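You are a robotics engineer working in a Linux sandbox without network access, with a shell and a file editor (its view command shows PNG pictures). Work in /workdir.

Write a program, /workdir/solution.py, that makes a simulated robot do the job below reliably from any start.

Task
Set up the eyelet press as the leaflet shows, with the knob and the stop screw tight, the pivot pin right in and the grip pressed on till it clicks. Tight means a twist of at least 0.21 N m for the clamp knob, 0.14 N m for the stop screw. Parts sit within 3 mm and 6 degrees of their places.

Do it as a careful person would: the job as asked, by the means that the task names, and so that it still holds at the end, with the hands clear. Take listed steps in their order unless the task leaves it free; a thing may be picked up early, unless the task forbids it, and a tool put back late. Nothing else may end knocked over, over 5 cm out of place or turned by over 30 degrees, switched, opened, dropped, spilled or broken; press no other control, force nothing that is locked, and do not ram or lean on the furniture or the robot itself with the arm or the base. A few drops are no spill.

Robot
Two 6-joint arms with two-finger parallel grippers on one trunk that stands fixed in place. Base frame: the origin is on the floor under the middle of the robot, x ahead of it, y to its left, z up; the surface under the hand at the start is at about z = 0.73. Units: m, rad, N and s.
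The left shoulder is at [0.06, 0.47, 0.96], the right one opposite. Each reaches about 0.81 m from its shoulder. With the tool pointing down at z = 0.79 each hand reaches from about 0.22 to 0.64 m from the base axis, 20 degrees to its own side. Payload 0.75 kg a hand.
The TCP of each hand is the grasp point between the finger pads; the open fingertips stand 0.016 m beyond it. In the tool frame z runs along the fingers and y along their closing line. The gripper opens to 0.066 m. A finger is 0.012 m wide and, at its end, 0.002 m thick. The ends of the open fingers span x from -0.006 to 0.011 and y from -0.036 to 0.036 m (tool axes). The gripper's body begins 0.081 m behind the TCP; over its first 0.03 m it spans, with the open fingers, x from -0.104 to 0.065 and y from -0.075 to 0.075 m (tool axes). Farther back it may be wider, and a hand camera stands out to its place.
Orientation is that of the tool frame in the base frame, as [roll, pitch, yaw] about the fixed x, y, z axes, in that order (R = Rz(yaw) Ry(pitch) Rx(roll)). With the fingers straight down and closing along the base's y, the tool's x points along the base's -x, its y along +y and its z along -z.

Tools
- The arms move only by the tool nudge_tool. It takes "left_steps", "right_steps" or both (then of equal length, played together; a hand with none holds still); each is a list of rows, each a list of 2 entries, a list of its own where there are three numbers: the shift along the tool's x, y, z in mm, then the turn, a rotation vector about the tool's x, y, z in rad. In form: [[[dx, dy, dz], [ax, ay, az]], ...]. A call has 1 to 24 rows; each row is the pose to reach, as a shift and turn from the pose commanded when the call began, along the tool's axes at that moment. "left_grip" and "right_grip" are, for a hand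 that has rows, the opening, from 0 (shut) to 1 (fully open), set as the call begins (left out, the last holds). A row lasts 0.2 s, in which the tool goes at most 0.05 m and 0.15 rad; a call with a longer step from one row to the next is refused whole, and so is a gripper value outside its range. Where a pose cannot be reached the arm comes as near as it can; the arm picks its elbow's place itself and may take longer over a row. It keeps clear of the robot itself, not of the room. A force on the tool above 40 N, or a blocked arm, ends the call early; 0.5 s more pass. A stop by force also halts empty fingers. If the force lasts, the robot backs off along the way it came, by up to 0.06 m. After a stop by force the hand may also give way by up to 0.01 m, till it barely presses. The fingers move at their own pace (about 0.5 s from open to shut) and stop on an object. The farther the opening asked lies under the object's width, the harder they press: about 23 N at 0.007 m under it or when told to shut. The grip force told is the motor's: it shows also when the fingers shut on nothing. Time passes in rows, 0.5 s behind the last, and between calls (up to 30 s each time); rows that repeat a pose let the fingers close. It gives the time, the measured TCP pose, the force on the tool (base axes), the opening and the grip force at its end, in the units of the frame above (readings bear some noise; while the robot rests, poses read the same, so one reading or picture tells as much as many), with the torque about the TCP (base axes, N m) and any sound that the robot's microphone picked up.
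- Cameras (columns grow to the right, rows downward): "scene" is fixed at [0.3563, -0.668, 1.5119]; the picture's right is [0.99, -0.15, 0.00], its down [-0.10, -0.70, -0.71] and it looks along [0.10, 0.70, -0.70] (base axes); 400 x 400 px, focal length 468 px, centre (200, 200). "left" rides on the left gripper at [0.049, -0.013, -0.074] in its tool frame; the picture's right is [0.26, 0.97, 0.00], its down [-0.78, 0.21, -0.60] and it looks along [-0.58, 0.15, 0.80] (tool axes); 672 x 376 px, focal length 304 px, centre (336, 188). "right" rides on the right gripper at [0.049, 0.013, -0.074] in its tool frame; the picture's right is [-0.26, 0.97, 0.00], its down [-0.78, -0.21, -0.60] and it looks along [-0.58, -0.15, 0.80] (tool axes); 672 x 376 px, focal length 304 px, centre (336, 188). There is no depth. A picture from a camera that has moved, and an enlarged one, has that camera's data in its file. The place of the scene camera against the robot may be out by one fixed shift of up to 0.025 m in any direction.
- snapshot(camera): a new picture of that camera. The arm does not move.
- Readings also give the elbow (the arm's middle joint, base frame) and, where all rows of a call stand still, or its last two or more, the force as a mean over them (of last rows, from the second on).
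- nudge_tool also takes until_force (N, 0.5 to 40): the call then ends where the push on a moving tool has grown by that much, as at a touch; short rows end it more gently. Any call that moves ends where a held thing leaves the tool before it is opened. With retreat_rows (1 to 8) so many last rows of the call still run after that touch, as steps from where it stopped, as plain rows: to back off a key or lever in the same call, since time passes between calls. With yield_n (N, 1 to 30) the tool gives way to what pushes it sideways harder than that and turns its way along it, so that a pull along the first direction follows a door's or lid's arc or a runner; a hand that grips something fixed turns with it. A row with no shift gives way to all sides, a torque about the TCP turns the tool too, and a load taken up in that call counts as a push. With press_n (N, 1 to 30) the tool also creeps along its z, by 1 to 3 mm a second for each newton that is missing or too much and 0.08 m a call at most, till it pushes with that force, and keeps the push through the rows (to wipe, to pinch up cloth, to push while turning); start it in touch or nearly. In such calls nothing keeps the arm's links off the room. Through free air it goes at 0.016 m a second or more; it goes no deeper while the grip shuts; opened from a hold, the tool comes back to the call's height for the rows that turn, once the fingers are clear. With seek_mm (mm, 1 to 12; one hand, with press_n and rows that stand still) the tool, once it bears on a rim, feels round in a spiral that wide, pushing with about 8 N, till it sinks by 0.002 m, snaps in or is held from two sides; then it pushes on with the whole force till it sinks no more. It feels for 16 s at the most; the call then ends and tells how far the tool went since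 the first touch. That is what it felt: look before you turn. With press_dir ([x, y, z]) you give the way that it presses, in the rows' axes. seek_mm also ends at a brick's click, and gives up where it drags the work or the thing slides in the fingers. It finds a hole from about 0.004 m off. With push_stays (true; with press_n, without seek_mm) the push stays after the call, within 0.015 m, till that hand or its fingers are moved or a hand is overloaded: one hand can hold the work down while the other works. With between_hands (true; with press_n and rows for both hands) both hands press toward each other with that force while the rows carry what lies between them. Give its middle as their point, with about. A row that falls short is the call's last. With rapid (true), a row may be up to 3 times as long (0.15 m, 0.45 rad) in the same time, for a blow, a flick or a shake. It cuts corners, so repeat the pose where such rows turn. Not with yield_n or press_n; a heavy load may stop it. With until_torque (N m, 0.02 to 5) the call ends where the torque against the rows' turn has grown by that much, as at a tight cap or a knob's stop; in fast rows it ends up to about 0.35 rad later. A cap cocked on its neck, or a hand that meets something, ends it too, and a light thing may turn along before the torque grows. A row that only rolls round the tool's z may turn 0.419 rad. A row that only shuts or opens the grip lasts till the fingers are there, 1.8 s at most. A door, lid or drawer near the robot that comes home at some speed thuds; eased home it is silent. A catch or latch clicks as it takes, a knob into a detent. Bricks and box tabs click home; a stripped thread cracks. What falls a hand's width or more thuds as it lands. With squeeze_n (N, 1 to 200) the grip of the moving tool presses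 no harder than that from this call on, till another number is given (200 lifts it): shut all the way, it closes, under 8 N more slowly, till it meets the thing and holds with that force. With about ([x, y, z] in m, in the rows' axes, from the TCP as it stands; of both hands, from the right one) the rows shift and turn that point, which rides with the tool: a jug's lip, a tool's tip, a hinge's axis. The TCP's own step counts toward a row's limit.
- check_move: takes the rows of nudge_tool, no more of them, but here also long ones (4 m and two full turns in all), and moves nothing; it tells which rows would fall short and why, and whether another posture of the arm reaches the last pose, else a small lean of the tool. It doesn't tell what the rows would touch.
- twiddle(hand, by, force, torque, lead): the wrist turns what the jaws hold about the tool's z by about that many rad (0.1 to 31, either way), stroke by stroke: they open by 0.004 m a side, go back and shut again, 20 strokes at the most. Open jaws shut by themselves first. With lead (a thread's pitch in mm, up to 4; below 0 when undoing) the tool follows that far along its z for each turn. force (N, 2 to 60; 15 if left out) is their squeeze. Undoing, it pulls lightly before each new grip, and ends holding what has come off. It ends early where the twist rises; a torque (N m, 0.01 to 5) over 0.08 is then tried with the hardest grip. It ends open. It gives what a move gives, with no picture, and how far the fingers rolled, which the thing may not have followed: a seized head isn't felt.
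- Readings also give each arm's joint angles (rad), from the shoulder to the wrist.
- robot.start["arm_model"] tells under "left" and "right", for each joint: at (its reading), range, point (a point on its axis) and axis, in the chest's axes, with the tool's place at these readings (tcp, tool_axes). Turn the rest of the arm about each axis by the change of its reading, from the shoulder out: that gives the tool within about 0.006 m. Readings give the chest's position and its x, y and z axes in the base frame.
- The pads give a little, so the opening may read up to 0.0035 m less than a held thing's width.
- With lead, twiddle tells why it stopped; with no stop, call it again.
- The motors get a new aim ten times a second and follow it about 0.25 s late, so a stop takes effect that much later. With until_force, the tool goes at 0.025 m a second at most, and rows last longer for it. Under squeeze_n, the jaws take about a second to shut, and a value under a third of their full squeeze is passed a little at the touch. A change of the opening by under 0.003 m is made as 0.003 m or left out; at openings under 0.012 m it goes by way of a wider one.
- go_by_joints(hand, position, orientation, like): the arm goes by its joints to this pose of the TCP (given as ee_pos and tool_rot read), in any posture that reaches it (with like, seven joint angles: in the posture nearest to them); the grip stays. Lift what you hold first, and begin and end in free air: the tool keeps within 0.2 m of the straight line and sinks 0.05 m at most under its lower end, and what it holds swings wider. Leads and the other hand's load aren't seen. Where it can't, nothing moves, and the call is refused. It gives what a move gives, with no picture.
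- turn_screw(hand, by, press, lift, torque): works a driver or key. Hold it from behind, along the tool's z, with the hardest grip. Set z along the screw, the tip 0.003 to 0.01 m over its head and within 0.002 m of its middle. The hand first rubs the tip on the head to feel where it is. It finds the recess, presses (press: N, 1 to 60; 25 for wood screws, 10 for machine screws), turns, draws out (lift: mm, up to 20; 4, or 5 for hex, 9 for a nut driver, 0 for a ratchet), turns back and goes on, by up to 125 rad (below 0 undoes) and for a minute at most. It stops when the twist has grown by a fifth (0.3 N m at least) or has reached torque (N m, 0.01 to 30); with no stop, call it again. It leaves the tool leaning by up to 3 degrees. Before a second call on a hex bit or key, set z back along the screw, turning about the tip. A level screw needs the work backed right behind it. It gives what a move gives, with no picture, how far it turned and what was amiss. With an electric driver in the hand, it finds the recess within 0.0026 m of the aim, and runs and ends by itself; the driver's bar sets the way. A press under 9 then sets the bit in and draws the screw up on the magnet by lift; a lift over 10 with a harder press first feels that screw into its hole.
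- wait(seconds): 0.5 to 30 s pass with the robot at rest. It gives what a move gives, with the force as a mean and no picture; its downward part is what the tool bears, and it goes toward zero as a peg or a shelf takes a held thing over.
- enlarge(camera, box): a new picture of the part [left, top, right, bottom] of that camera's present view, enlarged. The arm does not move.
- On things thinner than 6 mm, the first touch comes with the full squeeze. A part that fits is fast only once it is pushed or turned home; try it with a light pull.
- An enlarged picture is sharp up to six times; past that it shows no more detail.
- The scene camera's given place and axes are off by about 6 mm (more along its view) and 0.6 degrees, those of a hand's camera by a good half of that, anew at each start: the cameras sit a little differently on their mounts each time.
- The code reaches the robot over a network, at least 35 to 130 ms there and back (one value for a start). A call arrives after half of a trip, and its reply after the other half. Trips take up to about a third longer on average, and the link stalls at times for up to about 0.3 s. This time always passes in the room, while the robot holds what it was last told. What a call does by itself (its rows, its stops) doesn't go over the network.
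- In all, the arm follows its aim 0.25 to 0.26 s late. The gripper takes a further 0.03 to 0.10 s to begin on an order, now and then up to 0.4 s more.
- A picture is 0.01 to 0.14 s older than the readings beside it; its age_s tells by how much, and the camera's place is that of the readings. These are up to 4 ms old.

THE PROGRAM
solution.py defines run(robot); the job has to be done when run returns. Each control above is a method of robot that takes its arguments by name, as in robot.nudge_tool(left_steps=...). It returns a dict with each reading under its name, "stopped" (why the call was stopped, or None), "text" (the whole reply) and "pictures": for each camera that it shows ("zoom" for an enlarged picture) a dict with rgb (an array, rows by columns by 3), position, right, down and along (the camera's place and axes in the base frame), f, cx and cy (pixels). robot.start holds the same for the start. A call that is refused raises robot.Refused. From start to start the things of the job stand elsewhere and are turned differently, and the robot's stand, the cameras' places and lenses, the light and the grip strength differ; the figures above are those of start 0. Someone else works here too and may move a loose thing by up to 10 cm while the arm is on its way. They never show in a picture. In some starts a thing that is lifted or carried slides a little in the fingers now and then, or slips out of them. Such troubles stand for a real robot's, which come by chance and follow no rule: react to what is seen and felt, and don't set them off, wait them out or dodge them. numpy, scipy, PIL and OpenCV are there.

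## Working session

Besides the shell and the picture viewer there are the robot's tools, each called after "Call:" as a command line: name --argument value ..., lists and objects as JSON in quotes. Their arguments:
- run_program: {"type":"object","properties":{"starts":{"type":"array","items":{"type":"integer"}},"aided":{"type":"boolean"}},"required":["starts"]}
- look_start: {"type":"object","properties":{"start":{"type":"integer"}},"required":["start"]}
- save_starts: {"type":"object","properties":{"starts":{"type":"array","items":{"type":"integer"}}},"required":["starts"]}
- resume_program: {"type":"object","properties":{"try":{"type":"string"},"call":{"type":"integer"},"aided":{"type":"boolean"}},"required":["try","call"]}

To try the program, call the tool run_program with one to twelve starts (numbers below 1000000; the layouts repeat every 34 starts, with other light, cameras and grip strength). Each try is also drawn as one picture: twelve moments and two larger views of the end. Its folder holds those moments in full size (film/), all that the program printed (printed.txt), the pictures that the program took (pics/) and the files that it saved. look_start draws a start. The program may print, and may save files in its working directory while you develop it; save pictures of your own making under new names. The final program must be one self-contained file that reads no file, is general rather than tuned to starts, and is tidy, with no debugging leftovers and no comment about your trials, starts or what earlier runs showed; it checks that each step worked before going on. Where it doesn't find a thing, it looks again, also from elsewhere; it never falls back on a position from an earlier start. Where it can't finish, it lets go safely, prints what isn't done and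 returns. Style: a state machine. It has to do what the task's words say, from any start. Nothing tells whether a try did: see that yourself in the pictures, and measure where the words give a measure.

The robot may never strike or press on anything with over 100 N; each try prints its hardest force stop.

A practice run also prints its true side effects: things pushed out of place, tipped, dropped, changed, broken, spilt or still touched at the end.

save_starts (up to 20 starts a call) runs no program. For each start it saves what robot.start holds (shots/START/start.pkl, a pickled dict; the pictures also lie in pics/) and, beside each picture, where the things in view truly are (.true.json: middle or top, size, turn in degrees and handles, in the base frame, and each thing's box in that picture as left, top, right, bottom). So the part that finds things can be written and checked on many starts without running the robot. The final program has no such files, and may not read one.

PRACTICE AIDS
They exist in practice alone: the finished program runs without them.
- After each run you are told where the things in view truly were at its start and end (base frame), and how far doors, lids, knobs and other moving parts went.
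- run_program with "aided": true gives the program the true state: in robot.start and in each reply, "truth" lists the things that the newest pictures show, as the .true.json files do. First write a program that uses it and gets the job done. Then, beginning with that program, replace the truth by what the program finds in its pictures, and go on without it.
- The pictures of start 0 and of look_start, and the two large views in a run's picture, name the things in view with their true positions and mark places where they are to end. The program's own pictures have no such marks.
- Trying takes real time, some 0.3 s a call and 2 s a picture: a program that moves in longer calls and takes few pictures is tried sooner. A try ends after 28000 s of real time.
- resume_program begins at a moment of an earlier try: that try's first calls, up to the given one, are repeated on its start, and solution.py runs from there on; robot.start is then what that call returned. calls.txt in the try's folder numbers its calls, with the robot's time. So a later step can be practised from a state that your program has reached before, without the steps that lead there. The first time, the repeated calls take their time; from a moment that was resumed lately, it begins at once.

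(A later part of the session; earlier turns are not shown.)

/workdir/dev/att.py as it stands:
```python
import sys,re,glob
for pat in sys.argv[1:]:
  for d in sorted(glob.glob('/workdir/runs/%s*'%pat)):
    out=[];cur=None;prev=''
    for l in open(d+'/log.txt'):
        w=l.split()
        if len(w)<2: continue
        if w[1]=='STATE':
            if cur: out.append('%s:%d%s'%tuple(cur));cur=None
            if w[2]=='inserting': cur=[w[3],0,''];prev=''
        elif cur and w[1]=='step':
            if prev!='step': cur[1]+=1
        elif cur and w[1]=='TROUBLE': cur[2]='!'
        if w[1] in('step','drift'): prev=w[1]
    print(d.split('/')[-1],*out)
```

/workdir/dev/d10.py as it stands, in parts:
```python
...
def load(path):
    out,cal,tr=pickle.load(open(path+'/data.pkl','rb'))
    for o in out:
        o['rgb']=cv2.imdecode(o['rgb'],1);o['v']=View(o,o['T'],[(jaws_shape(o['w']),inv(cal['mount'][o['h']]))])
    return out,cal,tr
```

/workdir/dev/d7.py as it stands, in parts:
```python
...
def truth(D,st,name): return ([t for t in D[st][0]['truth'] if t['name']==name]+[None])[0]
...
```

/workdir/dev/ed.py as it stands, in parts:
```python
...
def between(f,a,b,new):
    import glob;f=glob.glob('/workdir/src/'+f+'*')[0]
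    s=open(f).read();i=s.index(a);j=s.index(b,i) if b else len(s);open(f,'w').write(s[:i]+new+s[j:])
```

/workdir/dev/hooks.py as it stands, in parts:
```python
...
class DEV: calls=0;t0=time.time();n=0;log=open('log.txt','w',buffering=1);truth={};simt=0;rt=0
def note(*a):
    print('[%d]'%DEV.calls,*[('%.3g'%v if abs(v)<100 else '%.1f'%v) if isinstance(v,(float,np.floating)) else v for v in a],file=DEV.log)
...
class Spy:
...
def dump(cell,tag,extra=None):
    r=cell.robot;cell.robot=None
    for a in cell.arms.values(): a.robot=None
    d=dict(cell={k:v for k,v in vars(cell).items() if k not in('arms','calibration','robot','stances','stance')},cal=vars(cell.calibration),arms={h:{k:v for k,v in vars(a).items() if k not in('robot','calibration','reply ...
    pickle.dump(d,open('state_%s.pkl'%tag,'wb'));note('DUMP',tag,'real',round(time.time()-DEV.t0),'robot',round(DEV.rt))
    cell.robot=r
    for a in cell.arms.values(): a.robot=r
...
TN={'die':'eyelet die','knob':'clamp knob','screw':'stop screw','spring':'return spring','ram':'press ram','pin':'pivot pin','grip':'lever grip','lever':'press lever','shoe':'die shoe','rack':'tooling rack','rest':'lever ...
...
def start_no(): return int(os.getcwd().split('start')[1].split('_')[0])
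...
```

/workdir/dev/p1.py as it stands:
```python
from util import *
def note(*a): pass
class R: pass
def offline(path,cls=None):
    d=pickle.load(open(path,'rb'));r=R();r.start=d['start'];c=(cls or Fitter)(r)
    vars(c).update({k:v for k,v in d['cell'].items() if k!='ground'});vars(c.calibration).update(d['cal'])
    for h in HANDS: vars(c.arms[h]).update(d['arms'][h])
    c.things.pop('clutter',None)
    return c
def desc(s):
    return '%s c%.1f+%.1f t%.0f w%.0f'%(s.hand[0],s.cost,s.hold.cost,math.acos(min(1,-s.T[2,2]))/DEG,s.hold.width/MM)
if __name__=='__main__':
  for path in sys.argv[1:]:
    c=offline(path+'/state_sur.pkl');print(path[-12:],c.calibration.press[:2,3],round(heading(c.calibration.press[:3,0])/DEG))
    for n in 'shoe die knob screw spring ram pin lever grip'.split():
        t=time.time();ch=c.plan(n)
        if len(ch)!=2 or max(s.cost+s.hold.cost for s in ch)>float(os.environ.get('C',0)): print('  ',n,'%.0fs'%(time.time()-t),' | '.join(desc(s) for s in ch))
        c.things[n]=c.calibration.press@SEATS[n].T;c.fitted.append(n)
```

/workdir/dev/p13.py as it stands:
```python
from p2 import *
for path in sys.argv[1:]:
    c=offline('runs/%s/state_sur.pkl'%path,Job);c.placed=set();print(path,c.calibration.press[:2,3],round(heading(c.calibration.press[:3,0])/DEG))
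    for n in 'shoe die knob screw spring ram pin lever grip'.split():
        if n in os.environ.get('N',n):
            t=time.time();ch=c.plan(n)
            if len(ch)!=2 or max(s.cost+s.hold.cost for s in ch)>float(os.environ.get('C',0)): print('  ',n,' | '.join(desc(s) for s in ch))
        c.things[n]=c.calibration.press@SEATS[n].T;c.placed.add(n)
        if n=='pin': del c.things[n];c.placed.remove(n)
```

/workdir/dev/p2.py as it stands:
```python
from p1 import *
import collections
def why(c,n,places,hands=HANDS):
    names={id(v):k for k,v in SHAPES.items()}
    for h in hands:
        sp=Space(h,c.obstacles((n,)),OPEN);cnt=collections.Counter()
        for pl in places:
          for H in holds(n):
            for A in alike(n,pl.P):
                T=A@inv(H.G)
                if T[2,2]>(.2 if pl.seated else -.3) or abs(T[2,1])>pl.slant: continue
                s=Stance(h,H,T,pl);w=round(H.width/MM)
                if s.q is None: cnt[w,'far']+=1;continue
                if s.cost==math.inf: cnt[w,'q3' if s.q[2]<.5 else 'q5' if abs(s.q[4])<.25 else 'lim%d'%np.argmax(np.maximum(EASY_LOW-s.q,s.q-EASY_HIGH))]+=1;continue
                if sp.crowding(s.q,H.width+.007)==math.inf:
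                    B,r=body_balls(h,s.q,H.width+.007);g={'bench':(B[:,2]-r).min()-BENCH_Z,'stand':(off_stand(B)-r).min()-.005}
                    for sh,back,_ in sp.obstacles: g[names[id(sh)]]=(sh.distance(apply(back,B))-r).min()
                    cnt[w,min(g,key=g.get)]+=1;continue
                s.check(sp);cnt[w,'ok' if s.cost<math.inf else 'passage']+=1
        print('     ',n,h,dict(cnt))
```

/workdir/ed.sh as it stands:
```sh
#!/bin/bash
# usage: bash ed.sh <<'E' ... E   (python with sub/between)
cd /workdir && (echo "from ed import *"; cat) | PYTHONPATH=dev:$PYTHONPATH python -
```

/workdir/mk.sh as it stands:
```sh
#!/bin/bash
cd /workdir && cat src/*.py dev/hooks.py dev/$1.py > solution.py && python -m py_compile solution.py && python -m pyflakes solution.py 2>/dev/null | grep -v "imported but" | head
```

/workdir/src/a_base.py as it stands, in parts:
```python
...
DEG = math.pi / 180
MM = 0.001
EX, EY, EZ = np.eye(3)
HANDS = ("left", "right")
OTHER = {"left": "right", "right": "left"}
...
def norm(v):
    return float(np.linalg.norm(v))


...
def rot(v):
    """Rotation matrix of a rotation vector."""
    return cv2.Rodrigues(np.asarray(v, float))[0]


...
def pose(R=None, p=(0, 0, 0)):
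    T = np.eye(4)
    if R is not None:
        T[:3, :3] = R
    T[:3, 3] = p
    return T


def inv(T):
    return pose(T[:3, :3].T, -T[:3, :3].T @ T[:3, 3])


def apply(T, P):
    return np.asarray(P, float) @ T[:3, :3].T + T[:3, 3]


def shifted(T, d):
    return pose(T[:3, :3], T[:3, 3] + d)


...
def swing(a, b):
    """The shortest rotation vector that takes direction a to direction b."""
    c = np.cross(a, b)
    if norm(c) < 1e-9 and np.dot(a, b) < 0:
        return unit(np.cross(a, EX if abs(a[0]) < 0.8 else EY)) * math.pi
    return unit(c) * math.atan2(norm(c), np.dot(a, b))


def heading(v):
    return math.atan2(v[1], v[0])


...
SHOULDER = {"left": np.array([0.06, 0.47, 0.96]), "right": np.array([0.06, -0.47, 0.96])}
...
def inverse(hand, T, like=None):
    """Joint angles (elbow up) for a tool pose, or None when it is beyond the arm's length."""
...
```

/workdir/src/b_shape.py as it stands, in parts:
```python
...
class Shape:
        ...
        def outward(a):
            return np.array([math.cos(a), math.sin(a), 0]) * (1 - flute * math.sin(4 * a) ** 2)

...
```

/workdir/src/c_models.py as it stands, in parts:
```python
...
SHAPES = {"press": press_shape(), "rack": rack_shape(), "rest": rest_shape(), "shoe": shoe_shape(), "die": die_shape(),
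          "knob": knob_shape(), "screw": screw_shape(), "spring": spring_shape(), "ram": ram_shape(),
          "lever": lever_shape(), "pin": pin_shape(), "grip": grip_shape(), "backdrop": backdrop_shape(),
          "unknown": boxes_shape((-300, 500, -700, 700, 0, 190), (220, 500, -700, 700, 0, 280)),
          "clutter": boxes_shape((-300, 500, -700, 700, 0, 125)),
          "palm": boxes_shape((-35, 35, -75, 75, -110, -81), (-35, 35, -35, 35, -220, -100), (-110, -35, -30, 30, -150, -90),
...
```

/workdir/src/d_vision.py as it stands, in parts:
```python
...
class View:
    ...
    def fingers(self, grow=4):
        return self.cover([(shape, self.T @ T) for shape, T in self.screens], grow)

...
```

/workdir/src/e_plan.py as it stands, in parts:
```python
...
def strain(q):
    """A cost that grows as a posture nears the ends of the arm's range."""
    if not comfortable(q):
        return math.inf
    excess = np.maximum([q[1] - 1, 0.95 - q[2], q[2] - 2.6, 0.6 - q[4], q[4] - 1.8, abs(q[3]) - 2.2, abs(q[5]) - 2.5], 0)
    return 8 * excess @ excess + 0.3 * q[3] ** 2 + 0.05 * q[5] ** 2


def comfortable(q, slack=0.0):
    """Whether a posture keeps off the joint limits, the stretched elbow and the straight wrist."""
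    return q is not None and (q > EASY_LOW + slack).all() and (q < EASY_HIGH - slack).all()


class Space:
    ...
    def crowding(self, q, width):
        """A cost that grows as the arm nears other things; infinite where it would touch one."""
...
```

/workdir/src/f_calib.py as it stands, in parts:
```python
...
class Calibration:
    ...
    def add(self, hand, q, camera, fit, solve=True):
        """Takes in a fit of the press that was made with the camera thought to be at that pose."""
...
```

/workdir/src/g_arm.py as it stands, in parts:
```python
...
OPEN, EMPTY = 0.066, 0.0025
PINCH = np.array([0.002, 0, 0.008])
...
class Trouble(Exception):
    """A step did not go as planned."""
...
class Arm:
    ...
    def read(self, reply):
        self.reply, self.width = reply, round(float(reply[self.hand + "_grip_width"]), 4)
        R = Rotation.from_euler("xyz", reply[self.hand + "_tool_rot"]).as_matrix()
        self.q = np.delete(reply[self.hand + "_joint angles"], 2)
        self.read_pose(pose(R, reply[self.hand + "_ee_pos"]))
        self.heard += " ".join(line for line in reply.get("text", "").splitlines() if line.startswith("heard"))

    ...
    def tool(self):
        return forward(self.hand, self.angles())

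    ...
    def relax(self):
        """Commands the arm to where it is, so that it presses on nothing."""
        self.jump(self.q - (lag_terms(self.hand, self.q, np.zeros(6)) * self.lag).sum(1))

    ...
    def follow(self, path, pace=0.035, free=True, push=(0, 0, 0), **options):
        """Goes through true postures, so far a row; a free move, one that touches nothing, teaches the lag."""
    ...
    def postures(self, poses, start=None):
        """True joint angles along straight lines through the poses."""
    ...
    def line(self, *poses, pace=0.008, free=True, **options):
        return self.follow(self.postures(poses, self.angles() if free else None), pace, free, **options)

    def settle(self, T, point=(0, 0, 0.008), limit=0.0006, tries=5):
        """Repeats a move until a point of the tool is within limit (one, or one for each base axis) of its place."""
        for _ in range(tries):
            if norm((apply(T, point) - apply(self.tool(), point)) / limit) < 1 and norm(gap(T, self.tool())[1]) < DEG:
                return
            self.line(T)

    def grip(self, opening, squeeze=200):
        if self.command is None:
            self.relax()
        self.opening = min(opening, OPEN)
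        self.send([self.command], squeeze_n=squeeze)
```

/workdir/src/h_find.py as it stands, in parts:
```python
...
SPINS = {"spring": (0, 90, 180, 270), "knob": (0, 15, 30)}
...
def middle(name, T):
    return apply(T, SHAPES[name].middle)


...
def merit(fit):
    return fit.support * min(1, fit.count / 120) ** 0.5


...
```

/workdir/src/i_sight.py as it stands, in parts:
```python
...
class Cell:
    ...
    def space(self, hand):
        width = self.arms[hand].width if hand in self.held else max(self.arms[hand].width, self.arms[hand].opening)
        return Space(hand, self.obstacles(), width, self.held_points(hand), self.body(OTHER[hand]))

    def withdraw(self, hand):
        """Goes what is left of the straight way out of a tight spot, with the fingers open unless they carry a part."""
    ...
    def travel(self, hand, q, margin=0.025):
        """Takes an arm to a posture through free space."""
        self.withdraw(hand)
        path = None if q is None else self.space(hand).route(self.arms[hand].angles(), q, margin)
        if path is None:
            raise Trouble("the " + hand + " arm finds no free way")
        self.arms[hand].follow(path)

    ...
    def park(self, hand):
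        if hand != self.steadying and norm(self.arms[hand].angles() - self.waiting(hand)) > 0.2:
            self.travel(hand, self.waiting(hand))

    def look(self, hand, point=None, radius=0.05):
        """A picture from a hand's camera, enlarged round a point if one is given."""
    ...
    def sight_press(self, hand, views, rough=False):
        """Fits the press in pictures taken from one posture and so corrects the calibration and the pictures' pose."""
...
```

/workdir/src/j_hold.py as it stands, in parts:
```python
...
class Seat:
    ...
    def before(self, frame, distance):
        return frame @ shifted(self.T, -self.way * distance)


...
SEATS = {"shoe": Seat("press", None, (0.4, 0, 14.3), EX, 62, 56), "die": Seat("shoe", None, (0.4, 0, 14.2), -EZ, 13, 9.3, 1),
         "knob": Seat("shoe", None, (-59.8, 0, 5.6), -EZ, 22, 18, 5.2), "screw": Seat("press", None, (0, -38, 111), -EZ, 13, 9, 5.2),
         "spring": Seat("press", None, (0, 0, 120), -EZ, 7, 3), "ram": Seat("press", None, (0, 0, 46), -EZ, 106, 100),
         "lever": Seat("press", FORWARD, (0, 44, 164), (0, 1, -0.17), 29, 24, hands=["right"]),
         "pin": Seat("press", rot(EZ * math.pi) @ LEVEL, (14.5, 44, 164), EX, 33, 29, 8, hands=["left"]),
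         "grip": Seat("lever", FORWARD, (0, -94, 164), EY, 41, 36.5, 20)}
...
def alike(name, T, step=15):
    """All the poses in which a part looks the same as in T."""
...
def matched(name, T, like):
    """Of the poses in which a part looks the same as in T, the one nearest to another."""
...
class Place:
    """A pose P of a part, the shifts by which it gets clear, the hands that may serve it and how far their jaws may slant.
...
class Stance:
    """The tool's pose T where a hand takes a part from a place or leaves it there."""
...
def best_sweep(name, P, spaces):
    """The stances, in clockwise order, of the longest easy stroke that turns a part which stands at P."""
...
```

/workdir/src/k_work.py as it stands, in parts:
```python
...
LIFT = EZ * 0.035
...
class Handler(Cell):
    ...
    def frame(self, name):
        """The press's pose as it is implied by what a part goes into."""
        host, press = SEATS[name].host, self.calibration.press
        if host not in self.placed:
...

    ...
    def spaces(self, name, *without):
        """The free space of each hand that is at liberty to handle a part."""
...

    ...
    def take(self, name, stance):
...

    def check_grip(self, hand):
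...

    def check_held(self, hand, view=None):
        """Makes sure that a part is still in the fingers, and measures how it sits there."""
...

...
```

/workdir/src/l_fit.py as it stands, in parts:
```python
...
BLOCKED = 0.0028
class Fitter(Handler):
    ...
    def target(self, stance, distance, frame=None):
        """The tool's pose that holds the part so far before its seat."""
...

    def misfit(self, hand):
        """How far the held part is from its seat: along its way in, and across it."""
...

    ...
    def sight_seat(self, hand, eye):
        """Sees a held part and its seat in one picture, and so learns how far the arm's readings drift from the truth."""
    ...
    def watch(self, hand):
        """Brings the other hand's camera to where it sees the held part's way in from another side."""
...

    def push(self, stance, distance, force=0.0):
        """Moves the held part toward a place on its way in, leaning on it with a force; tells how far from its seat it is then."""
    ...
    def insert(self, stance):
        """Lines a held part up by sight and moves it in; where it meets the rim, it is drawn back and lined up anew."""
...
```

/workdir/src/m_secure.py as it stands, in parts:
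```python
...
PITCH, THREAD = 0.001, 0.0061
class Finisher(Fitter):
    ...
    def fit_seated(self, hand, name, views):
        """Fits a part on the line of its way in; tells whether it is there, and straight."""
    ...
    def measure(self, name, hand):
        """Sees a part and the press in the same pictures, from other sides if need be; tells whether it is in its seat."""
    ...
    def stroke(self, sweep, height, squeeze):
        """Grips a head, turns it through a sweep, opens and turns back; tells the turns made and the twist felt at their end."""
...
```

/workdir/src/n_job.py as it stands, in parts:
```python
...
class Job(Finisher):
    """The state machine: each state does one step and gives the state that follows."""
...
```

```bash
cd /workdir && for r in 027_start0 027_start2 027_start9 029_start17 029_start2 029_start4 029_start6 030_start2 030_start11; do echo == $r; awk '/PLAN die/{p=$0} /STATE inserting die/{on=1; n=0; print p; next} /STATE/{on=0} on&&/ step /{if(n++<5)print}' runs/$r/log.txt | sed "s/  */ /g; s/\[ /[/g; s/ \]/]/g; s/step //" | head -14 | tr '\n' ';' | cut -c1-620; echo; done
```

```text
== 027_start0
[174] PLAN die r c4.1+0.0 t50;[184] 4.8 0 8.98 [0.55 -0.42 -0.];[185] 4.8 4 -0.369 [-1.98 -0.44 0.];[186] -1 0 0.962 [-0.27 -0.4 -0.];

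== 027_start2
[180] PLAN die r c4.6+0.0 t51;[190] 4.8 0 2.61 [-0.47 -0.35 -0.];[191] -1 0 0.251 [0.55 0.13 0.];

== 027_start9
[252] PLAN die r c4.4+0.0 t50;[265] 4.8 0 9.22 [0.24 0.47 0.];[266] 4.8 4 8.73 [0.56 1.08 0.];[276] 4.8 0 9.95 [3.12 1.85 0.];[277] 4.8 4 9.72 [3.54 2.63 0.01];[284] 4.8 0 9.41 [1.14 0.83 0.];

== 029_start17
[124] PLAN die l c3.8+0.0 t50;[134] 4.8 0 4.21 [-0.91 0.33 -0.];[135] -1 0 1.02 [0.19 -0.75 0.];

== 029_start2
[171] PLAN die r c4.2+0.0 t51;[198] PLAN die r c4.0+0.0 t51;[206] 4.8 0 10.2 [0.93 0.52 -0.];[207] 4.8 4 0.577 [-0.67 -0.54 0.];[208] -1 0 0.419 [0.21 -0.37 -0.];

== 029_start4
[196] PLAN die l c3.2+0.0 t51;[322] PLAN die l c3.1+0.0 t51;[330] 4.8 0 5.37 [-0.11 -0.84 0.];[331] -1 0 0.688 [0.68 -0.98 0.];

== 029_start6
[188] PLAN die r c3.5+0.0 t50;[197] 4.8 0 9.8 [1.01 1.36 0.];[198] 4.8 4 10 [2.19 1.66 0.];[207] 4.8 0 4.87 [-0.24 0.25 0.];[208] -1 0 0.972 [-0.16 0.24 0.];

== 030_start2
[201] PLAN die r c13.1+0.0 t70;[214] 4.8 0 9.41 [0.9 0.7 -0.];[215] 4.8 4 9.2 [1.27 0.59 -0.];[221] 4.8 0 9.64 [1.22 0.76 -0.];[222] 4.8 4 9.48 [1.38 0.79 -0.];[227] 4.8 0 9.51 [0.82 1.5 0.];[292] PLAN die r c6.3+0.0 t61;[304] 4.8 0 9.69 [0.67 1.09 0.];[305] 4.8 4 9.64 [2.19 0.86 -0.];[315] 4.8 0 9.36 [1.34 0.05 -0.];[316] 4.8 4 9.16 [2.07 0.08 -0.];[324] 4.8 0 9.08 [1.28 0.23 -0.];

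== 030_start11
[287] PLAN die l c6.9+0.0 t60;[301] 4.8 0 12.7 [-2.13 -3.95 0.];[302] 4.8 4 11.6 [-1.05 -4.2 0.01];[310] 4.8 0 10.9 [0. 1.24 -0.];[311] 4.8 4 9.86 [0.94 0.66 0.];[319] 4.8 0 11 [0.67 0.54 0.];[528] PLAN die l c8.0+0.0 t59;[538] 4.8 0 14.6 [1.07 -2.84 0.01];[539] 4.8 4 13.5 [2.05 -3.11 0.02];[545] 4.8 0 16.3 [2.77 -3. 0.02];[546] 4.8 4 12.8 [3.3 -3.2 0.03];[552] 4.8 0 16 [3.55 -3.85 0.03];[891] PLAN die l c6.9+0.0 t60;[905] 4.8 0 13.2 [0.2 -1.3 0.01];
```

```bash
cd /workdir
python - <<'E'
import json,numpy as np,math
for i in range(20):
    d={}
    for c in ('scene','left','right'):
        for t in json.load(open(f'shots/{i}/pics/000_{c}.true.json'))['things']: d[t['name']]=t
    if i==0: print(list(d))
    p=[t for n,t in d.items() if 'press' in n and 'lever' not in n and 'ram' not in n][0];l=d['press lever']
    c=np.array(p['centre']);L=np.array(l['centre'])
    print(i,c[:2],p['yaw'],'dR %.2f dL %.2f'%(np.hypot(c[0]-.06,c[1]+.47),np.hypot(c[0]-.06,c[1]-.47)),'lever %.2f'%np.hypot(L[0]-.06,L[1]+.47),L[:2],end=' |\n')
E
cat runs/0{27,29,30}*/log.txt | awk '$2=="seated"{a[$3]=a[$3] " " substr($4,2,3)} END{for(k in a)print k,a[k]}'
```

```text
['die shoe', 'eyelet die', 'return spring', 'press ram', 'press lever', 'pivot pin', 'clamp knob', 'stop screw', 'lever grip', 'tooling rack', 'lever rest']
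die  .68 .78 .85 .73 .79 .76 .80 .83 .34 .30 .25 .78
shoe  .84 .87 .83 .76 .73 .75 .75 .75 .74 .73 .73 .74 .87 .85 .88 .81 .80 .79 .80 .82 .84 .79 .82 .80 .83 .82 .83 .82 .85 .85 .77 .74 .77 .9 .84 .85 .89 .82 .81 .82 .81 .83 .81 .81 .83 .82 .84 .80 .80 .84 .86 .83 .80 .81 .79 .80 .79 .80 .79 .78 .8 .82 .81 .8 .8 .80 .81 .80 .81 .83 .82 .81 .82 .83 .83 .83 .83 .83 .84 .84 .47 .90 .88 .37 .46 .75 .75 .80 .84 .80 .83 .88 .83 .78 .84
pin  .71
ram  .82 .78
knob  .72 .68 .61 .68 .66 .70 .69 .62 .67 .79 .78 .77 .76 .79 .80 .76 .80 .76 .74 .78 .76 .78 .71 .72 .72 .80 .78 .81 .81 .74 .77 .78 .81 .78 .80 .74 .79 .81 .73 .77 .69 .70 .73 .75 .71 .75 .71 .70 .77 .69 .71 .75 .77 .74 .79 .78 .78 .77 .78 .74 .73 .79 .76 .79 .74 .78 .80 .79
lever  .78 .88
spring  .67 .71
screw  .73 .75 .70 .73 .74 .72 .75 .74 .73 .74 .73 .74 .72 .69 .69 .72 .7 .71 .71 .72 .73
grip  .76Traceback (most recent call last):
  File "<stdin>", line 7, in <module>
IndexError: list index out of range
```

```bash
cd /workdir && python - <<'E'
import json,numpy as np,math,glob,pickle,sys
for i in range(20):
    d={}
    for c in ('scene','left','right'):
        for t in json.load(open(f'shots/{i}/pics/000_{c}.true.json'))['things']: d[t['name']]=t
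    L=np.array(d['press lever']['centre']);G=np.array(d['lever grip']['centre']);P=np.array(d['pivot pin']['centre']);R=np.array(d['press ram']['centre'])
    f=lambda L,s=1:np.hypot(L[0]-.06,L[1]+.47*s)
    print(i,'lev %.2f pin %.2f ram %.2f'%(f(L),f(P),f(R,-1)),end=' | ')
E
cat > dev/p15.py <<'E'
from p2 import *
import glob
seen=set()
for f in sorted(glob.glob('runs/*/state_sur.pkl'))[::-1]:
    s=int(f.split('start')[1].split('/')[0].split('_')[0])
    if s in seen: continue
    seen.add(s)
    try: P=pickle.load(open(f,'rb'))['cal']['press']
    except Exception as e: continue
    c=apply(P,(0,-.038,0));print(f[5:-14],P[:2,3],round(heading(P[:3,0])/DEG),'screw %.2f %.2f'%tuple(norm((c-SHOULDER[h])[:2]) for h in HANDS),end=' | ')
E
echo; python dev/p15.py
```

```text
0 lev 0.57 pin 0.48 ram 0.46 | 1 lev 0.64 pin 0.56 ram 0.32 | 2 lev 0.55 pin 0.48 ram 0.54 | 3 lev 0.42 pin 0.43 ram 0.52 | 4 lev 0.51 pin 0.50 ram 0.45 | 5 lev 0.59 pin 0.51 ram 0.36 | 6 lev 0.54 pin 0.52 ram 0.47 | 7 lev 0.36 pin 0.32 ram 0.52 | 8 lev 0.63 pin 0.59 ram 0.45 | 9 lev 0.43 pin 0.40 ram 0.34 | 10 lev 0.58 pin 0.50 ram 0.19 | 11 lev 0.57 pin 0.56 ram 0.30 | 12 lev 0.60 pin 0.56 ram 0.51 | 13 lev 0.55 pin 0.54 ram 0.43 | 14 lev 0.38 pin 0.38 ram 0.38 | 15 lev 0.51 pin 0.48 ram 0.34 | 16 lev 0.58 pin 0.54 ram 0.39 | 17 lev 0.55 pin 0.57 ram 0.27 | 18 lev 0.50 pin 0.46 ram 0.45 | 19 lev 0.45 pin 0.36 ram 0.56 | 
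030_start8 [0.5  0.02] 7 screw 0.65 0.63 | 030_start2 [ 0.58 -0.03] 11 screw 0.76 0.66 | 030_start17 [0.38 0.12] 12 screw 0.51 0.64 | 030_start11 [0.45 0.09] 8 screw 0.57 0.66 | 029_start6 [ 0.52 -0.08] -4 screw 0.74 0.58 | 029_start4 [0.51 0.02] -8 screw 0.66 0.63 | 027_start9 [ 0.39 -0.07] 1 screw 0.66 0.49 | 027_start0 [ 0.55 -0.04] 14 screw 0.74 0.63 | 013_start16 [0.4 0.1] 6 screw 0.53 0.64 | 
```

```bash
cd /workdir && awk '/STATE tightening screw/{on=1} /STATE fetching spring/{on=0} on' runs/030_start17/log.txt | grep -E "stroke|TRUE|seated" | sed "s/  */ /g; s/\[ /[/g; s/ \]/]/g; s/stroke //" | cut -c1-90 | awk 'NR<=3||NR>13'
```

```text
[518] 6.1 36 36 20.6 0.0786 0.02 [12.5, -15.7, -2.0]
[522] 5.72 36 36 20.6 0.065 0.01 [12.7, -15.5, 0.9]
[526] 5.35 36 36 20.4 0.104 0.08 [7.0, -5.4, 0.1]
[570] 1.22 36 36 20.6 0.039 0.02 [7.1, -5.5, -0.4]
[574] 0.85 36 36 20.6 0.0765 0.04 [11.8, -11.7, -0.1]
[578] 0.475 36 36 20.6 0.19 0.13 [12.7, -15.2, -0.8]
[582] 0.1 36 36 20.6 0.199 0.16 [12.4, -14.0, 0.0]
[586] 0 36 36 20.6 0.164 0.16 [5.1, -4.7, -0.4]
[590] 0 36 36 20.6 0.148 0.12 [14.1, -13.4, 0.3]
[594] 0 36 36 20.4 0.182 0.15 [11.6, -12.8, -0.5]
[598] 0 36 36 20.6 0.183 0.14 [8.7, -10.3, 1.0]
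[605] seated screw 0.7 304 [-0.4 0.65 -0.51] [1.56 1.63 -0.] 0.724
[605] TRUE screw [-0.55 -40.19 127.33] yaw -160.0 tilt 0 {'foot_top_z': [0.841, 0.874]}
[611] 0 36 36 20.6 0.205 0.21 [4.0, -1.2, -7.1]
[615] 0 36 36 20.6 0.19 0.11 [14.6, -15.5, -0.2]
[619] 0 36 36 20.6 0.214 0.17 [12.5, -14.0, 0.4]
[626] seated screw 0.711 301 [0.39 -0.85 -0.98] [-1.26 -0.81 0.] 0.776
[626] TRUE screw [-0.55 -40.18 127.3] yaw -161.0 tilt 0 {'foot_top_z': [0.841, 0.874]}
```

```bash
cd /workdir && bash ed.sh <<'E'
# hysteresis
sub('e_','''def strain(q):
    """A cost that grows as a posture nears the ends of the arm's range."""
    if not comfortable(q):''','''def strain(q, slack=0.0):
    """A cost that grows as a posture nears the ends of the arm's range."""
    if not comfortable(q, slack):''')
sub('e_','''    def crowding(self, q, width):
        """A cost that grows as the arm nears other things; infinite where it would touch one."""''','''    def crowding(self, q, width, least=0.001):
        """A cost that grows as the arm nears other things; infinite where it would touch one."""''')
sub('e_','if min(g.min() for g in gaps) < 0.001:','if min(g.min() for g in gaps) < least:')
sub('e_','if gaps.min() > 0.001 else','if gaps.min() > least else')
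sub('j_','''    """A way to hold a part: the part's pose G in the tool's frame, and its width between the fingers."""

    def __init__(self, G, width, cost=0.0, firm=False):
        self.G, self.width, self.cost, self.firm = G, width, cost, firm
''','''    """A way to hold a part: the part's pose G in the tool's frame, and its width between the fingers.

    A hold that is only planned has to leave some leeway, since it will come out a little differently.
    """

    def __init__(self, G, width, cost=0.0, firm=False, planned=True):
        self.G, self.width, self.cost, self.firm = G, width, cost, firm
        self.slack, self.least = (0.0, 0.001) if planned else (-0.015, -0.0003)
''')
sub('j_','"lever": [(78, 12.1, 0), (92, 12.1, 4), (80, 15.3, 1), (95, 15.3, 4)]','"lever": [(78, 12.1, 0), (92, 12.1, 3), (82, 15.3, 1), (95, 15.3, 2)]')
sub('j_','''    A part that is let go there comes to rest at the place that it settles to. The rival is where the other arm will be.
    """

    def __init__(self, P, exits, hands=HANDS, slant=0.1, seated=False, goal=False, settles=None, rival=None):
        self.P, self.exits, self.hands, self.slant, self.rival = P, exits, hands, slant, rival
''','''    A part that is let go there comes to rest at the place that it settles to. The rival is where the other arm will be.
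    The rolls are the angles by which closing jaws may turn the part about its length.
    """

    def __init__(self, P, exits, hands=HANDS, slant=0.1, seated=False, goal=False, settles=None, rival=None, rolls=(0,)):
        self.P, self.exits, self.hands, self.slant, self.rival, self.rolls = P, exits, hands, slant, rival, rolls
''')
sub('j_','''    def __init__(self, hand, hold, T, place):
        self.hand, self.hold, self.T, self.place = hand, hold, T, place
        self.q = inverse(hand, T)
        self.cost = strain(self.q) + (0 if place.seated else 8 * T[2, 1] ** 2)
''','''    def __init__(self, hand, hold, T, place, roll=0.0):
        self.hand, self.hold, self.T, self.place, self.roll = hand, hold, T, place, roll
        self.q = inverse(hand, T)
        self.cost = strain(self.q, hold.slack) + (0 if place.seated else 8 * T[2, 1] ** 2) + 60 * roll ** 2
''')
sub('j_','''        worst, last = 0.0, self.q
        for d in shifts:
            q = inverse(self.hand, shifted(self.T, d))
            if not comfortable(q) or np.abs(q - last).max() > 0.8:
                return math.inf
            worst, last = max(worst, space.crowding(q, width) + strain(q) - strain(self.q)), q
''','''        worst, last, slack = 0.0, self.q, self.hold.slack
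        for d in shifts:
            q = inverse(self.hand, shifted(self.T, d))
            if not comfortable(q, slack) or np.abs(q - last).max() > 0.8:
                return math.inf
            worst, last = max(worst, space.crowding(q, width, self.hold.least) + strain(q, slack) - strain(self.q, slack)), q
''')
sub('j_','''        extra, self.opening = min((space.crowding(self.q, self.hold.width + gap) + cost, self.hold.width + gap)
                                  for gap, cost in ((0.02, 0), (0.012, 0.5), (0.007, 2)))''','''        extra, self.opening = min((space.crowding(self.q, self.hold.width + play, self.hold.least) + cost, self.hold.width + play)
                                  for play, cost in ((0.02, 0), (0.012, 0.5), (0.007, 2)))''')
sub('j_','''        poses = np.array(alike(name, place.P))
''','''        poses = np.array([spun(A, roll) for A in alike(name, place.P) for roll in place.rolls])
''')
sub('j_','''            tools = tools[(tools[:, 2, 2] < (0.2 if place.seated else -0.3)) & (np.abs(tools[:, 2, 1]) < slant)]
            table[i, k] = sorted((Stance(hand, hold, T, place) for T in tools), key=lambda stance: stance.cost)''','''            fit = np.flatnonzero((tools[:, 2, 2] < (0.2 if place.seated else -0.3)) & (np.abs(tools[:, 2, 1]) < slant))
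            table[i, k] = sorted((Stance(hand, hold, tools[n], place, place.rolls[n % len(place.rolls)]) for n in fit),
                                 key=lambda stance: stance.cost)''')
sub('a_','''def gap(A, B):''','''def spun(T, angle):
    """T turned about its own z."""
    return T @ pose(rot(EZ * angle))


def gap(A, B):''')
sub('j_','[T] + [T @ pose(rot(EZ * math.pi))] * (name == "lever")','[T] + [spun(T, math.pi)] * (name == "lever")')
sub('i_','starts = [T @ pose(rot(EZ * a * DEG)) for a in SPINS.get(name, (0,))]','starts = [spun(T, a * DEG) for a in SPINS.get(name, (0,))]')
sub('m_','seat.before(frame, d) @ pose(rot(EZ * a * DEG))','spun(seat.before(frame, d), a * DEG)')
sub('k_','''self.arms[hand].width + 0.001))''','''self.arms[hand].width + 0.001, planned=False))''')
sub('k_','''[Place(self.things[name], [LIFT + EZ * 0.015 * (name == "ram")], slant=0.75)]''','''[self.resting_place(name)]''')
sub('k_','''    def plan(self, name, aside''','''    def resting_place(self, name):
        """Where a part lies; near the press it is lifted no higher than it takes to get clear."""
        T = self.things[name]
        cramped = SHAPES["press"].distance(apply(inv(self.calibration.press), [middle(name, T)]))[0] < 0.03
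        lift = EZ * 0.05 if name == "ram" else EZ * (0.022 if name == "knob" else 0.013) if cramped else LIFT
        return Place(T, [lift], slant=0.75, rolls=np.array([0, -8, 8, -15, 15] if name == "lever" else [0]) * DEG)

    def plan(self, name, aside''')
sub('k_','return matched(name, self.things[name], stance.T @ stance.hold.G) @ inv(stance.hold.G)','return matched(name, spun(self.things[name], stance.roll), stance.T @ stance.hold.G) @ inv(stance.hold.G)')
sub('k_','before = inv(arm.tool()) @ self.things[name]','before = inv(arm.tool()) @ spun(self.things[name], stance.roll)')
sub('k_','''    def take(self, name, stance):
        T = self.seize''','''    def take(self, name, stance):
        """Lifts a part; if it has to be taken again, another hold will be preferred."""
        stance.hold.cost += 1.5
        T = self.seize''')
sub('k_','''        if self.arms[hand].width < EMPTY:
            raise Trouble("the " + self.held[hand][0] + " has slipped out")
''','''        """Makes sure, by an arm's last readings, that neither hand has lost its part."""
        for holder, (name, _) in self.held.items():
            if self.arms[hand].reply[holder + "_grip_width"] < EMPTY:
                raise Trouble("the " + name + " has slipped out")
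''')
sub('i_','''            if name in SPINS:
                spin = np.r_[0, 0, 0, T[:3, 2]]
                prior = np.linalg.inv(np.linalg.inv(prior) + 0.4 * np.outer(spin, spin))
''','''            spin = np.r_[0, 0, 0, T[:3, 2]] * (0.6 if name in SPINS else 0.1 * (name == "lever"))
            prior = np.linalg.inv(np.linalg.inv(prior) + np.outer(spin, spin))
''')
sub('h_','''"die": [(0, (0,), 360), (157, (0,), 45), (90, (0,), 20), (62, (0,), 20)]''','''"die": [(0, (0,), 360), (157, (0,), 45), (90, (0,), 20), (62, (0,), 20), (28, (0,), 45)]''')
# shoe
sub('j_','EX, 62, 56)','EX, 58.5, 53.4)')
between('l_','    def push(self','    def insert(self','''    def push(self, stance, distance, force=0.0):
        """Moves the held part toward a place on its way in, leaning on it with a force; tells whether the arm was stopped."""
        name = self.held[stance.hand][0]
        way = self.frame(name)[:3, :3] @ SEATS[name].way
        stopped = self.arms[stance.hand].line(self.target(stance, distance), free=False, pace=0.004, push=way * force)
        along, across = self.misfit(stance.hand)
        note("step", distance / MM, force, along / MM, -across @ self.calibration.press[:3, :3] / MM)
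        self.check_grip(stance.hand)
        if along < distance + BLOCKED:
            self.drift = self.drift - 0.3 * across
        return bool(stopped)

    def advance(self, stance):
        """Moves a lined-up part in by steps, a little harder where it sticks; tells whether it went straight in."""
        name, lined_up = self.held[stance.hand][0], self.drift
        last = SEATS[name].release - 0.002
        first = max(SEATS[name].rim - 0.0045, last)
        for distance in np.linspace(first, last, math.ceil((first - last) / 0.009) + 1):
            for force in (0,) if name in ("spring", "lever") else (0, 4):
                if self.push(stance, distance, force) or norm(self.drift - lined_up) > 0.0025:
                    return False
                if self.misfit(stance.hand)[0] < max(distance, last + 0.0017) + BLOCKED:
                    break
            else:
                return False
        return True

''')
sub('l_','''            along = self.advance(stance)
            if along < seat.release + 0.0025:
                return
            arm.line(shifted(arm.tool(), self.frame(name)[:3, :3] @ seat.way * (along - seat.entry)), free=False, pace=0.006)''','''            if self.advance(stance):
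                return
            back = self.frame(name)[:3, :3] @ seat.way * (self.misfit(hand)[0] - seat.entry)
            arm.line(shifted(arm.tool(), back), free=False, pace=0.006)''')
# checks
sub('m_','''    def fit_seated(self, hand, name, views):''','''    def fit_seated(self, hand, name, views, least=0.54):''')
sub('m_','''        there = merit(fit) > 0.42 and norm(np.cross(off, seat.way)) < 0.003 and norm(swing(start[:3, 2], fit.T[:3, 2])) < 6 * DEG''','''        astray = max(norm(np.cross(off, seat.way)), off @ seat.way)
        there = merit(fit) > least and astray < 0.003 and norm(swing(start[:3, 2], fit.T[:3, 2])) < 6 * DEG''')
sub('m_','''                if self.sight_press(eye, views) and all(self.fit_seated(eye, n, views) for n in (seat.host, name) if n in SEATS):
                    return True''','''                framed = self.sight_press(eye, views) and (seat.host == "press" or self.fit_seated(eye, seat.host, views, 0.4))
                if framed and self.fit_seated(eye, name, views):
                    return True''')
sub('n_','''POKES = {''','''# The part that, once fitted, keeps another from being taken out or put in.
LOCKS = {"shoe": "knob", "die": "ram", "spring": "ram", "ram": "lever", "lever": "pin"}
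POKES = {''')
sub('n_','''# The part that, once fitted, keeps another from being taken out or put in.
LOCKS = {"shoe": "knob", "die": "ram", "spring": "ram", "ram": "lever", "lever": "pin"}
POKES = {"shoe": (1.5, 3), "pin": (2, 5, 9), "grip": range(4, 35, 3)}
''','''POKES = {"shoe": (1.5, 3), "pin": (2, 5, 9), "grip": range(4, 35, 3)}
# The part that, once fitted, keeps another from being taken out.
LOCKS = {"shoe": "knob", "die": "ram", "spring": "ram", "ram": "lever", "lever": "pin"}
PATIENCE = 14
''')
between('n_','        while state:','    def calibrating','''        while state:
            note("STATE", state.__name__, self.part)
            try:
                state = state()
            except Exception as trouble:
                note("TROUBLE", trouble, "" if isinstance(trouble, Trouble) else traceback.format_exc())
                self.troubles[self.part] += 1
                state = self.recovering
            if state and self.troubles[self.part] > PATIENCE:
                state = self.finishing

''')
sub('n_','''            self.take(self.moving, chain[0])
''','''            self.troubles[self.part] += 0.25
            self.take(self.moving, chain[0])
''')
sub('n_','''        if not self.measure(name, self.hand):
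            self.placed.remove(name)
''','''        if not self.measure(name, self.hand):
            if LOCKS.get(name) in self.placed or name in self.secured - {"shoe", "pin"}:
                self.checked.add(name)
                self.doubtful.add(name)
                return self.choosing
            self.placed.remove(name)
''')
sub('n_','''        self.secured |= {self.part, SEATS[self.part].host}
        return self.checking
''','''        self.secured |= {self.part, SEATS[self.part].host}
        self.checked -= {"die"} if self.part == "knob" else set()
        return self.checking
''')
E
C=6 python dev/p13.py 030_start8 030_start2 2>&1 | cut -c1-200
```

```text
030_start8 [0.5  0.02] 7
   die l c0.8+2.0 t55 w22 | l c4.4+2.0 t55 w22
   knob l c0.9+3.4 t20 w27 | l c0.4+3.4 t20 w27 | l c1.0+1.4 t40 w27 | l c0.4+1.4 t50 w27
   screw l c1.1+9.9 t40 w10 | l c2.3+9.9 t50 w10 | l c2.0+1.4 t40 w21 | l c0.4+1.4 t50 w21
   spring l c3.0+1.4 t50 w22 | l c6.2+1.4 t50 w22
   ram l c0.5+1.9 t70 w26 | l c6.2+1.9 t70 w26
   pin r c1.3+0.9 t10 w18 | r c1.3+0.9 t5 w18 | l c1.3+0.9 t5 w18 | l c0.2+0.9 t18 w18
030_start2 [ 0.58 -0.03] 11
   shoe l c1.9+5.2 t0 w30 | l c1.9+5.2 t0 w30 | r c1.9+1.5 t40 w30 | r c1.8+1.5 t40 w30
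   die r c1.7+2.0 t55 w22 | r c5.0+2.0 t55 w22
   knob l c4.6+11.3 t40 w5 | l c0.8+11.3 t40 w5 | l c1.1+1.4 t40 w27 | l c0.5+1.4 t50 w27
   screw l c2.8+4.6 t0 w21 | l c9.8+4.6 t90 w21
   ram l c0.3+1.4 t50 w26 | l c0.8+1.4 t36 w26 | r c0.7+1.4 t36 w26 | r c1.7+1.4 t50 w26
   pin r c1.3+0.9 t10 w18 | r c1.2+0.9 t5 w18 | l c1.2+0.9 t5 w18 | l c0.3+0.9 t46 w18
   lever r c0.1+1.3 t0 w12 | r c8.3+1.3 t52 w12 | r c2.9+2.3 t0 w15 | r c6.1+2.3 t90 w15
```

```bash
cd /workdir && cat > dev/t11.py <<'E'
class Done(BaseException): pass
class DieJob(Job):
    trial=0
    def fetching(self):
        if not hasattr(self,'dumped'): self.dumped=1;dump(self,'sur',DEV.truth)
        if DEV.calls>520: raise Done
        return Job.fetching(self)
    def insert(self,stance):
        hand,arm,name=stance.hand,self.arms[stance.hand],self.held[stance.hand][0]
        if name!='die': return Job.insert(self,stance)
        seat=SEATS[name];R=self.calibration.press[:3,:3]
        self.drift,self.drift_doubt=np.zeros(3),np.eye(3)*.001**2
        self.park(OTHER[hand]);self.travel(hand,inverse(hand,shifted(stance.T,stance.place.exits[-1])))
        self.sight_press(hand,[self.look(hand)]);self.check_held(hand);arm.line(self.target(stance,seat.entry))
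        self.way_out[hand]=(stance.T,stance.place.exits[0],stance.opening)
        w=self.watch(hand)
        while self.trial<14:
            r=[0,0,.6,.6,1,1,1,1.4,1.4,1.4,1.8,1.8,2.4,2.4][self.trial];a=self.trial*2.3;self.trial+=1
            self.sight_seat(hand,hand)
            off=R@np.array([math.cos(a),math.sin(a),0])*r*MM
            arm.settle(shifted(self.target(stance,seat.entry),off),self.held[hand][1][:3,3],.0009,4)
            h=self.misfit(hand)
            arm.line(shifted(self.target(stance,seat.rim-.001),off),free=False,pace=.004)
            self.sight_seat(hand,hand)
            if w: self.sight_seat(hand,OTHER[hand])
            along,across=self.misfit(hand);T=arm.tool()
            arm.relax();arm.grip(.027);self.look(hand);t=DEV.truth[TN['die']]
            c=apply(inv(self.calibration.press),t['centre'])/MM
            note('EXP',r,'aim',off@R/MM,'hover',h[0]/MM,-h[1]@R/MM,'touch',along/MM,-across@R/MM,'->',c,t['tilt'],'shoe',apply(inv(self.calibration.press),DEV.truth[TN['shoe']]['centre'])/MM)
            rel=t['centre'][2]-DEV.truth[TN['shoe']]['centre'][2]
            arm.line(self.target(stance,max(0,rel-.007)))
            arm.grip(0);self.check_grip(hand)
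            arm.line(shifted(arm.tool(),EZ*(seat.entry-self.misfit(hand)[0])),free=False,pace=.004)
        raise Done
class ScrewJob(Job):
    def choosing(self):
        self.checked|={'shoe','die','knob'}
        return Job.choosing(self)
    def tighten(self,name):
        sweep=best_sweep(name,self.calibration.press@SEATS[name].T,self.spaces(name))
        hand,arm,height=sweep[0].hand,self.arms[sweep[0].hand],THREAD
        note('EXP lean',math.degrees(math.acos(-sweep[0].T[2,2])),len(sweep))
        T=shifted(sweep[0].T,EZ*height);self.park(OTHER[hand]);self.withdraw(hand)
        arm.opening=sweep[0].opening=sweep[0].hold.width+.012
        self.travel(hand,inverse(hand,shifted(T,-T[:3,2]*.04)));self.sight_press(hand,[self.look(hand)]);arm.settle(T,PINCH,.001)
        for k in range(17):
            height-=self.stroke(sweep,max(height,0),22 if k<14 else 8)[0]*PITCH
        def yaw(): self.look(hand);return DEV.truth[TN[name]]['yaw']
        note('EXP start yaw',yaw())
        for sq,dz,tq in ((12,0,0),(16,0,0),(20,0,0),(23,0,.1),(23,0,.14),(23,0,.17),(23,0,.2),(23,0,0),(23,-7,0),(23,-7,.2),(23,-15,0),(28,0,0),(200,0,0),(200,0,.2),(200,0,.25),(200,-7,0),(200,-15,0)):
            arm.line(shifted(sweep[0].T,EZ*dz*MM))
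            path=arm.postures([shifted(s.T,EZ*dz*MM) for s in sweep[:7]])
            arm.grip(0,sq);m0=arm.reply[hand+'_torque'][2];f=arm.reply[hand+'_finger_force']
            why=arm.follow(path[1:],pace=1,free=False,**({'until_torque':tq} if tq else {}))
            m=arm.reply[hand+'_torque'][2];w=arm.width
            arm.grip(sweep[0].opening);arm.follow(path[::-1],pace=1)
            note('EXP sq',sq,f,'dz',dz,'tq',tq,'tripped',bool(why),'M',m0,m,'w',w/MM,'yaw',yaw())
        arm.line(shifted(sweep[0].T,-EZ*.005))
        r=self.robot.twiddle(hand=hand,by=2,torque=.2,force=30);arm.read(r);note('EXP twiddle',r['stopped'],'yaw',yaw())
        r=self.robot.twiddle(hand=hand,by=2,torque=.4,force=60);arm.read(r);note('EXP twiddle',r['stopped'],'yaw',yaw())
        raise Done
def run(robot):
    robot=Spy(robot);c=DEV.cell=(ScrewJob if start_no()%34 in(17,9) else DieJob)(robot)
    try: c.run()
    except Done: pass
    except Exception: note(traceback.format_exc());print('CRASH')
    note('END t',c.arms['left'].reply['time_s'],dict(c.troubles))
E
./mk.sh t11
```

```text
(no output)
```

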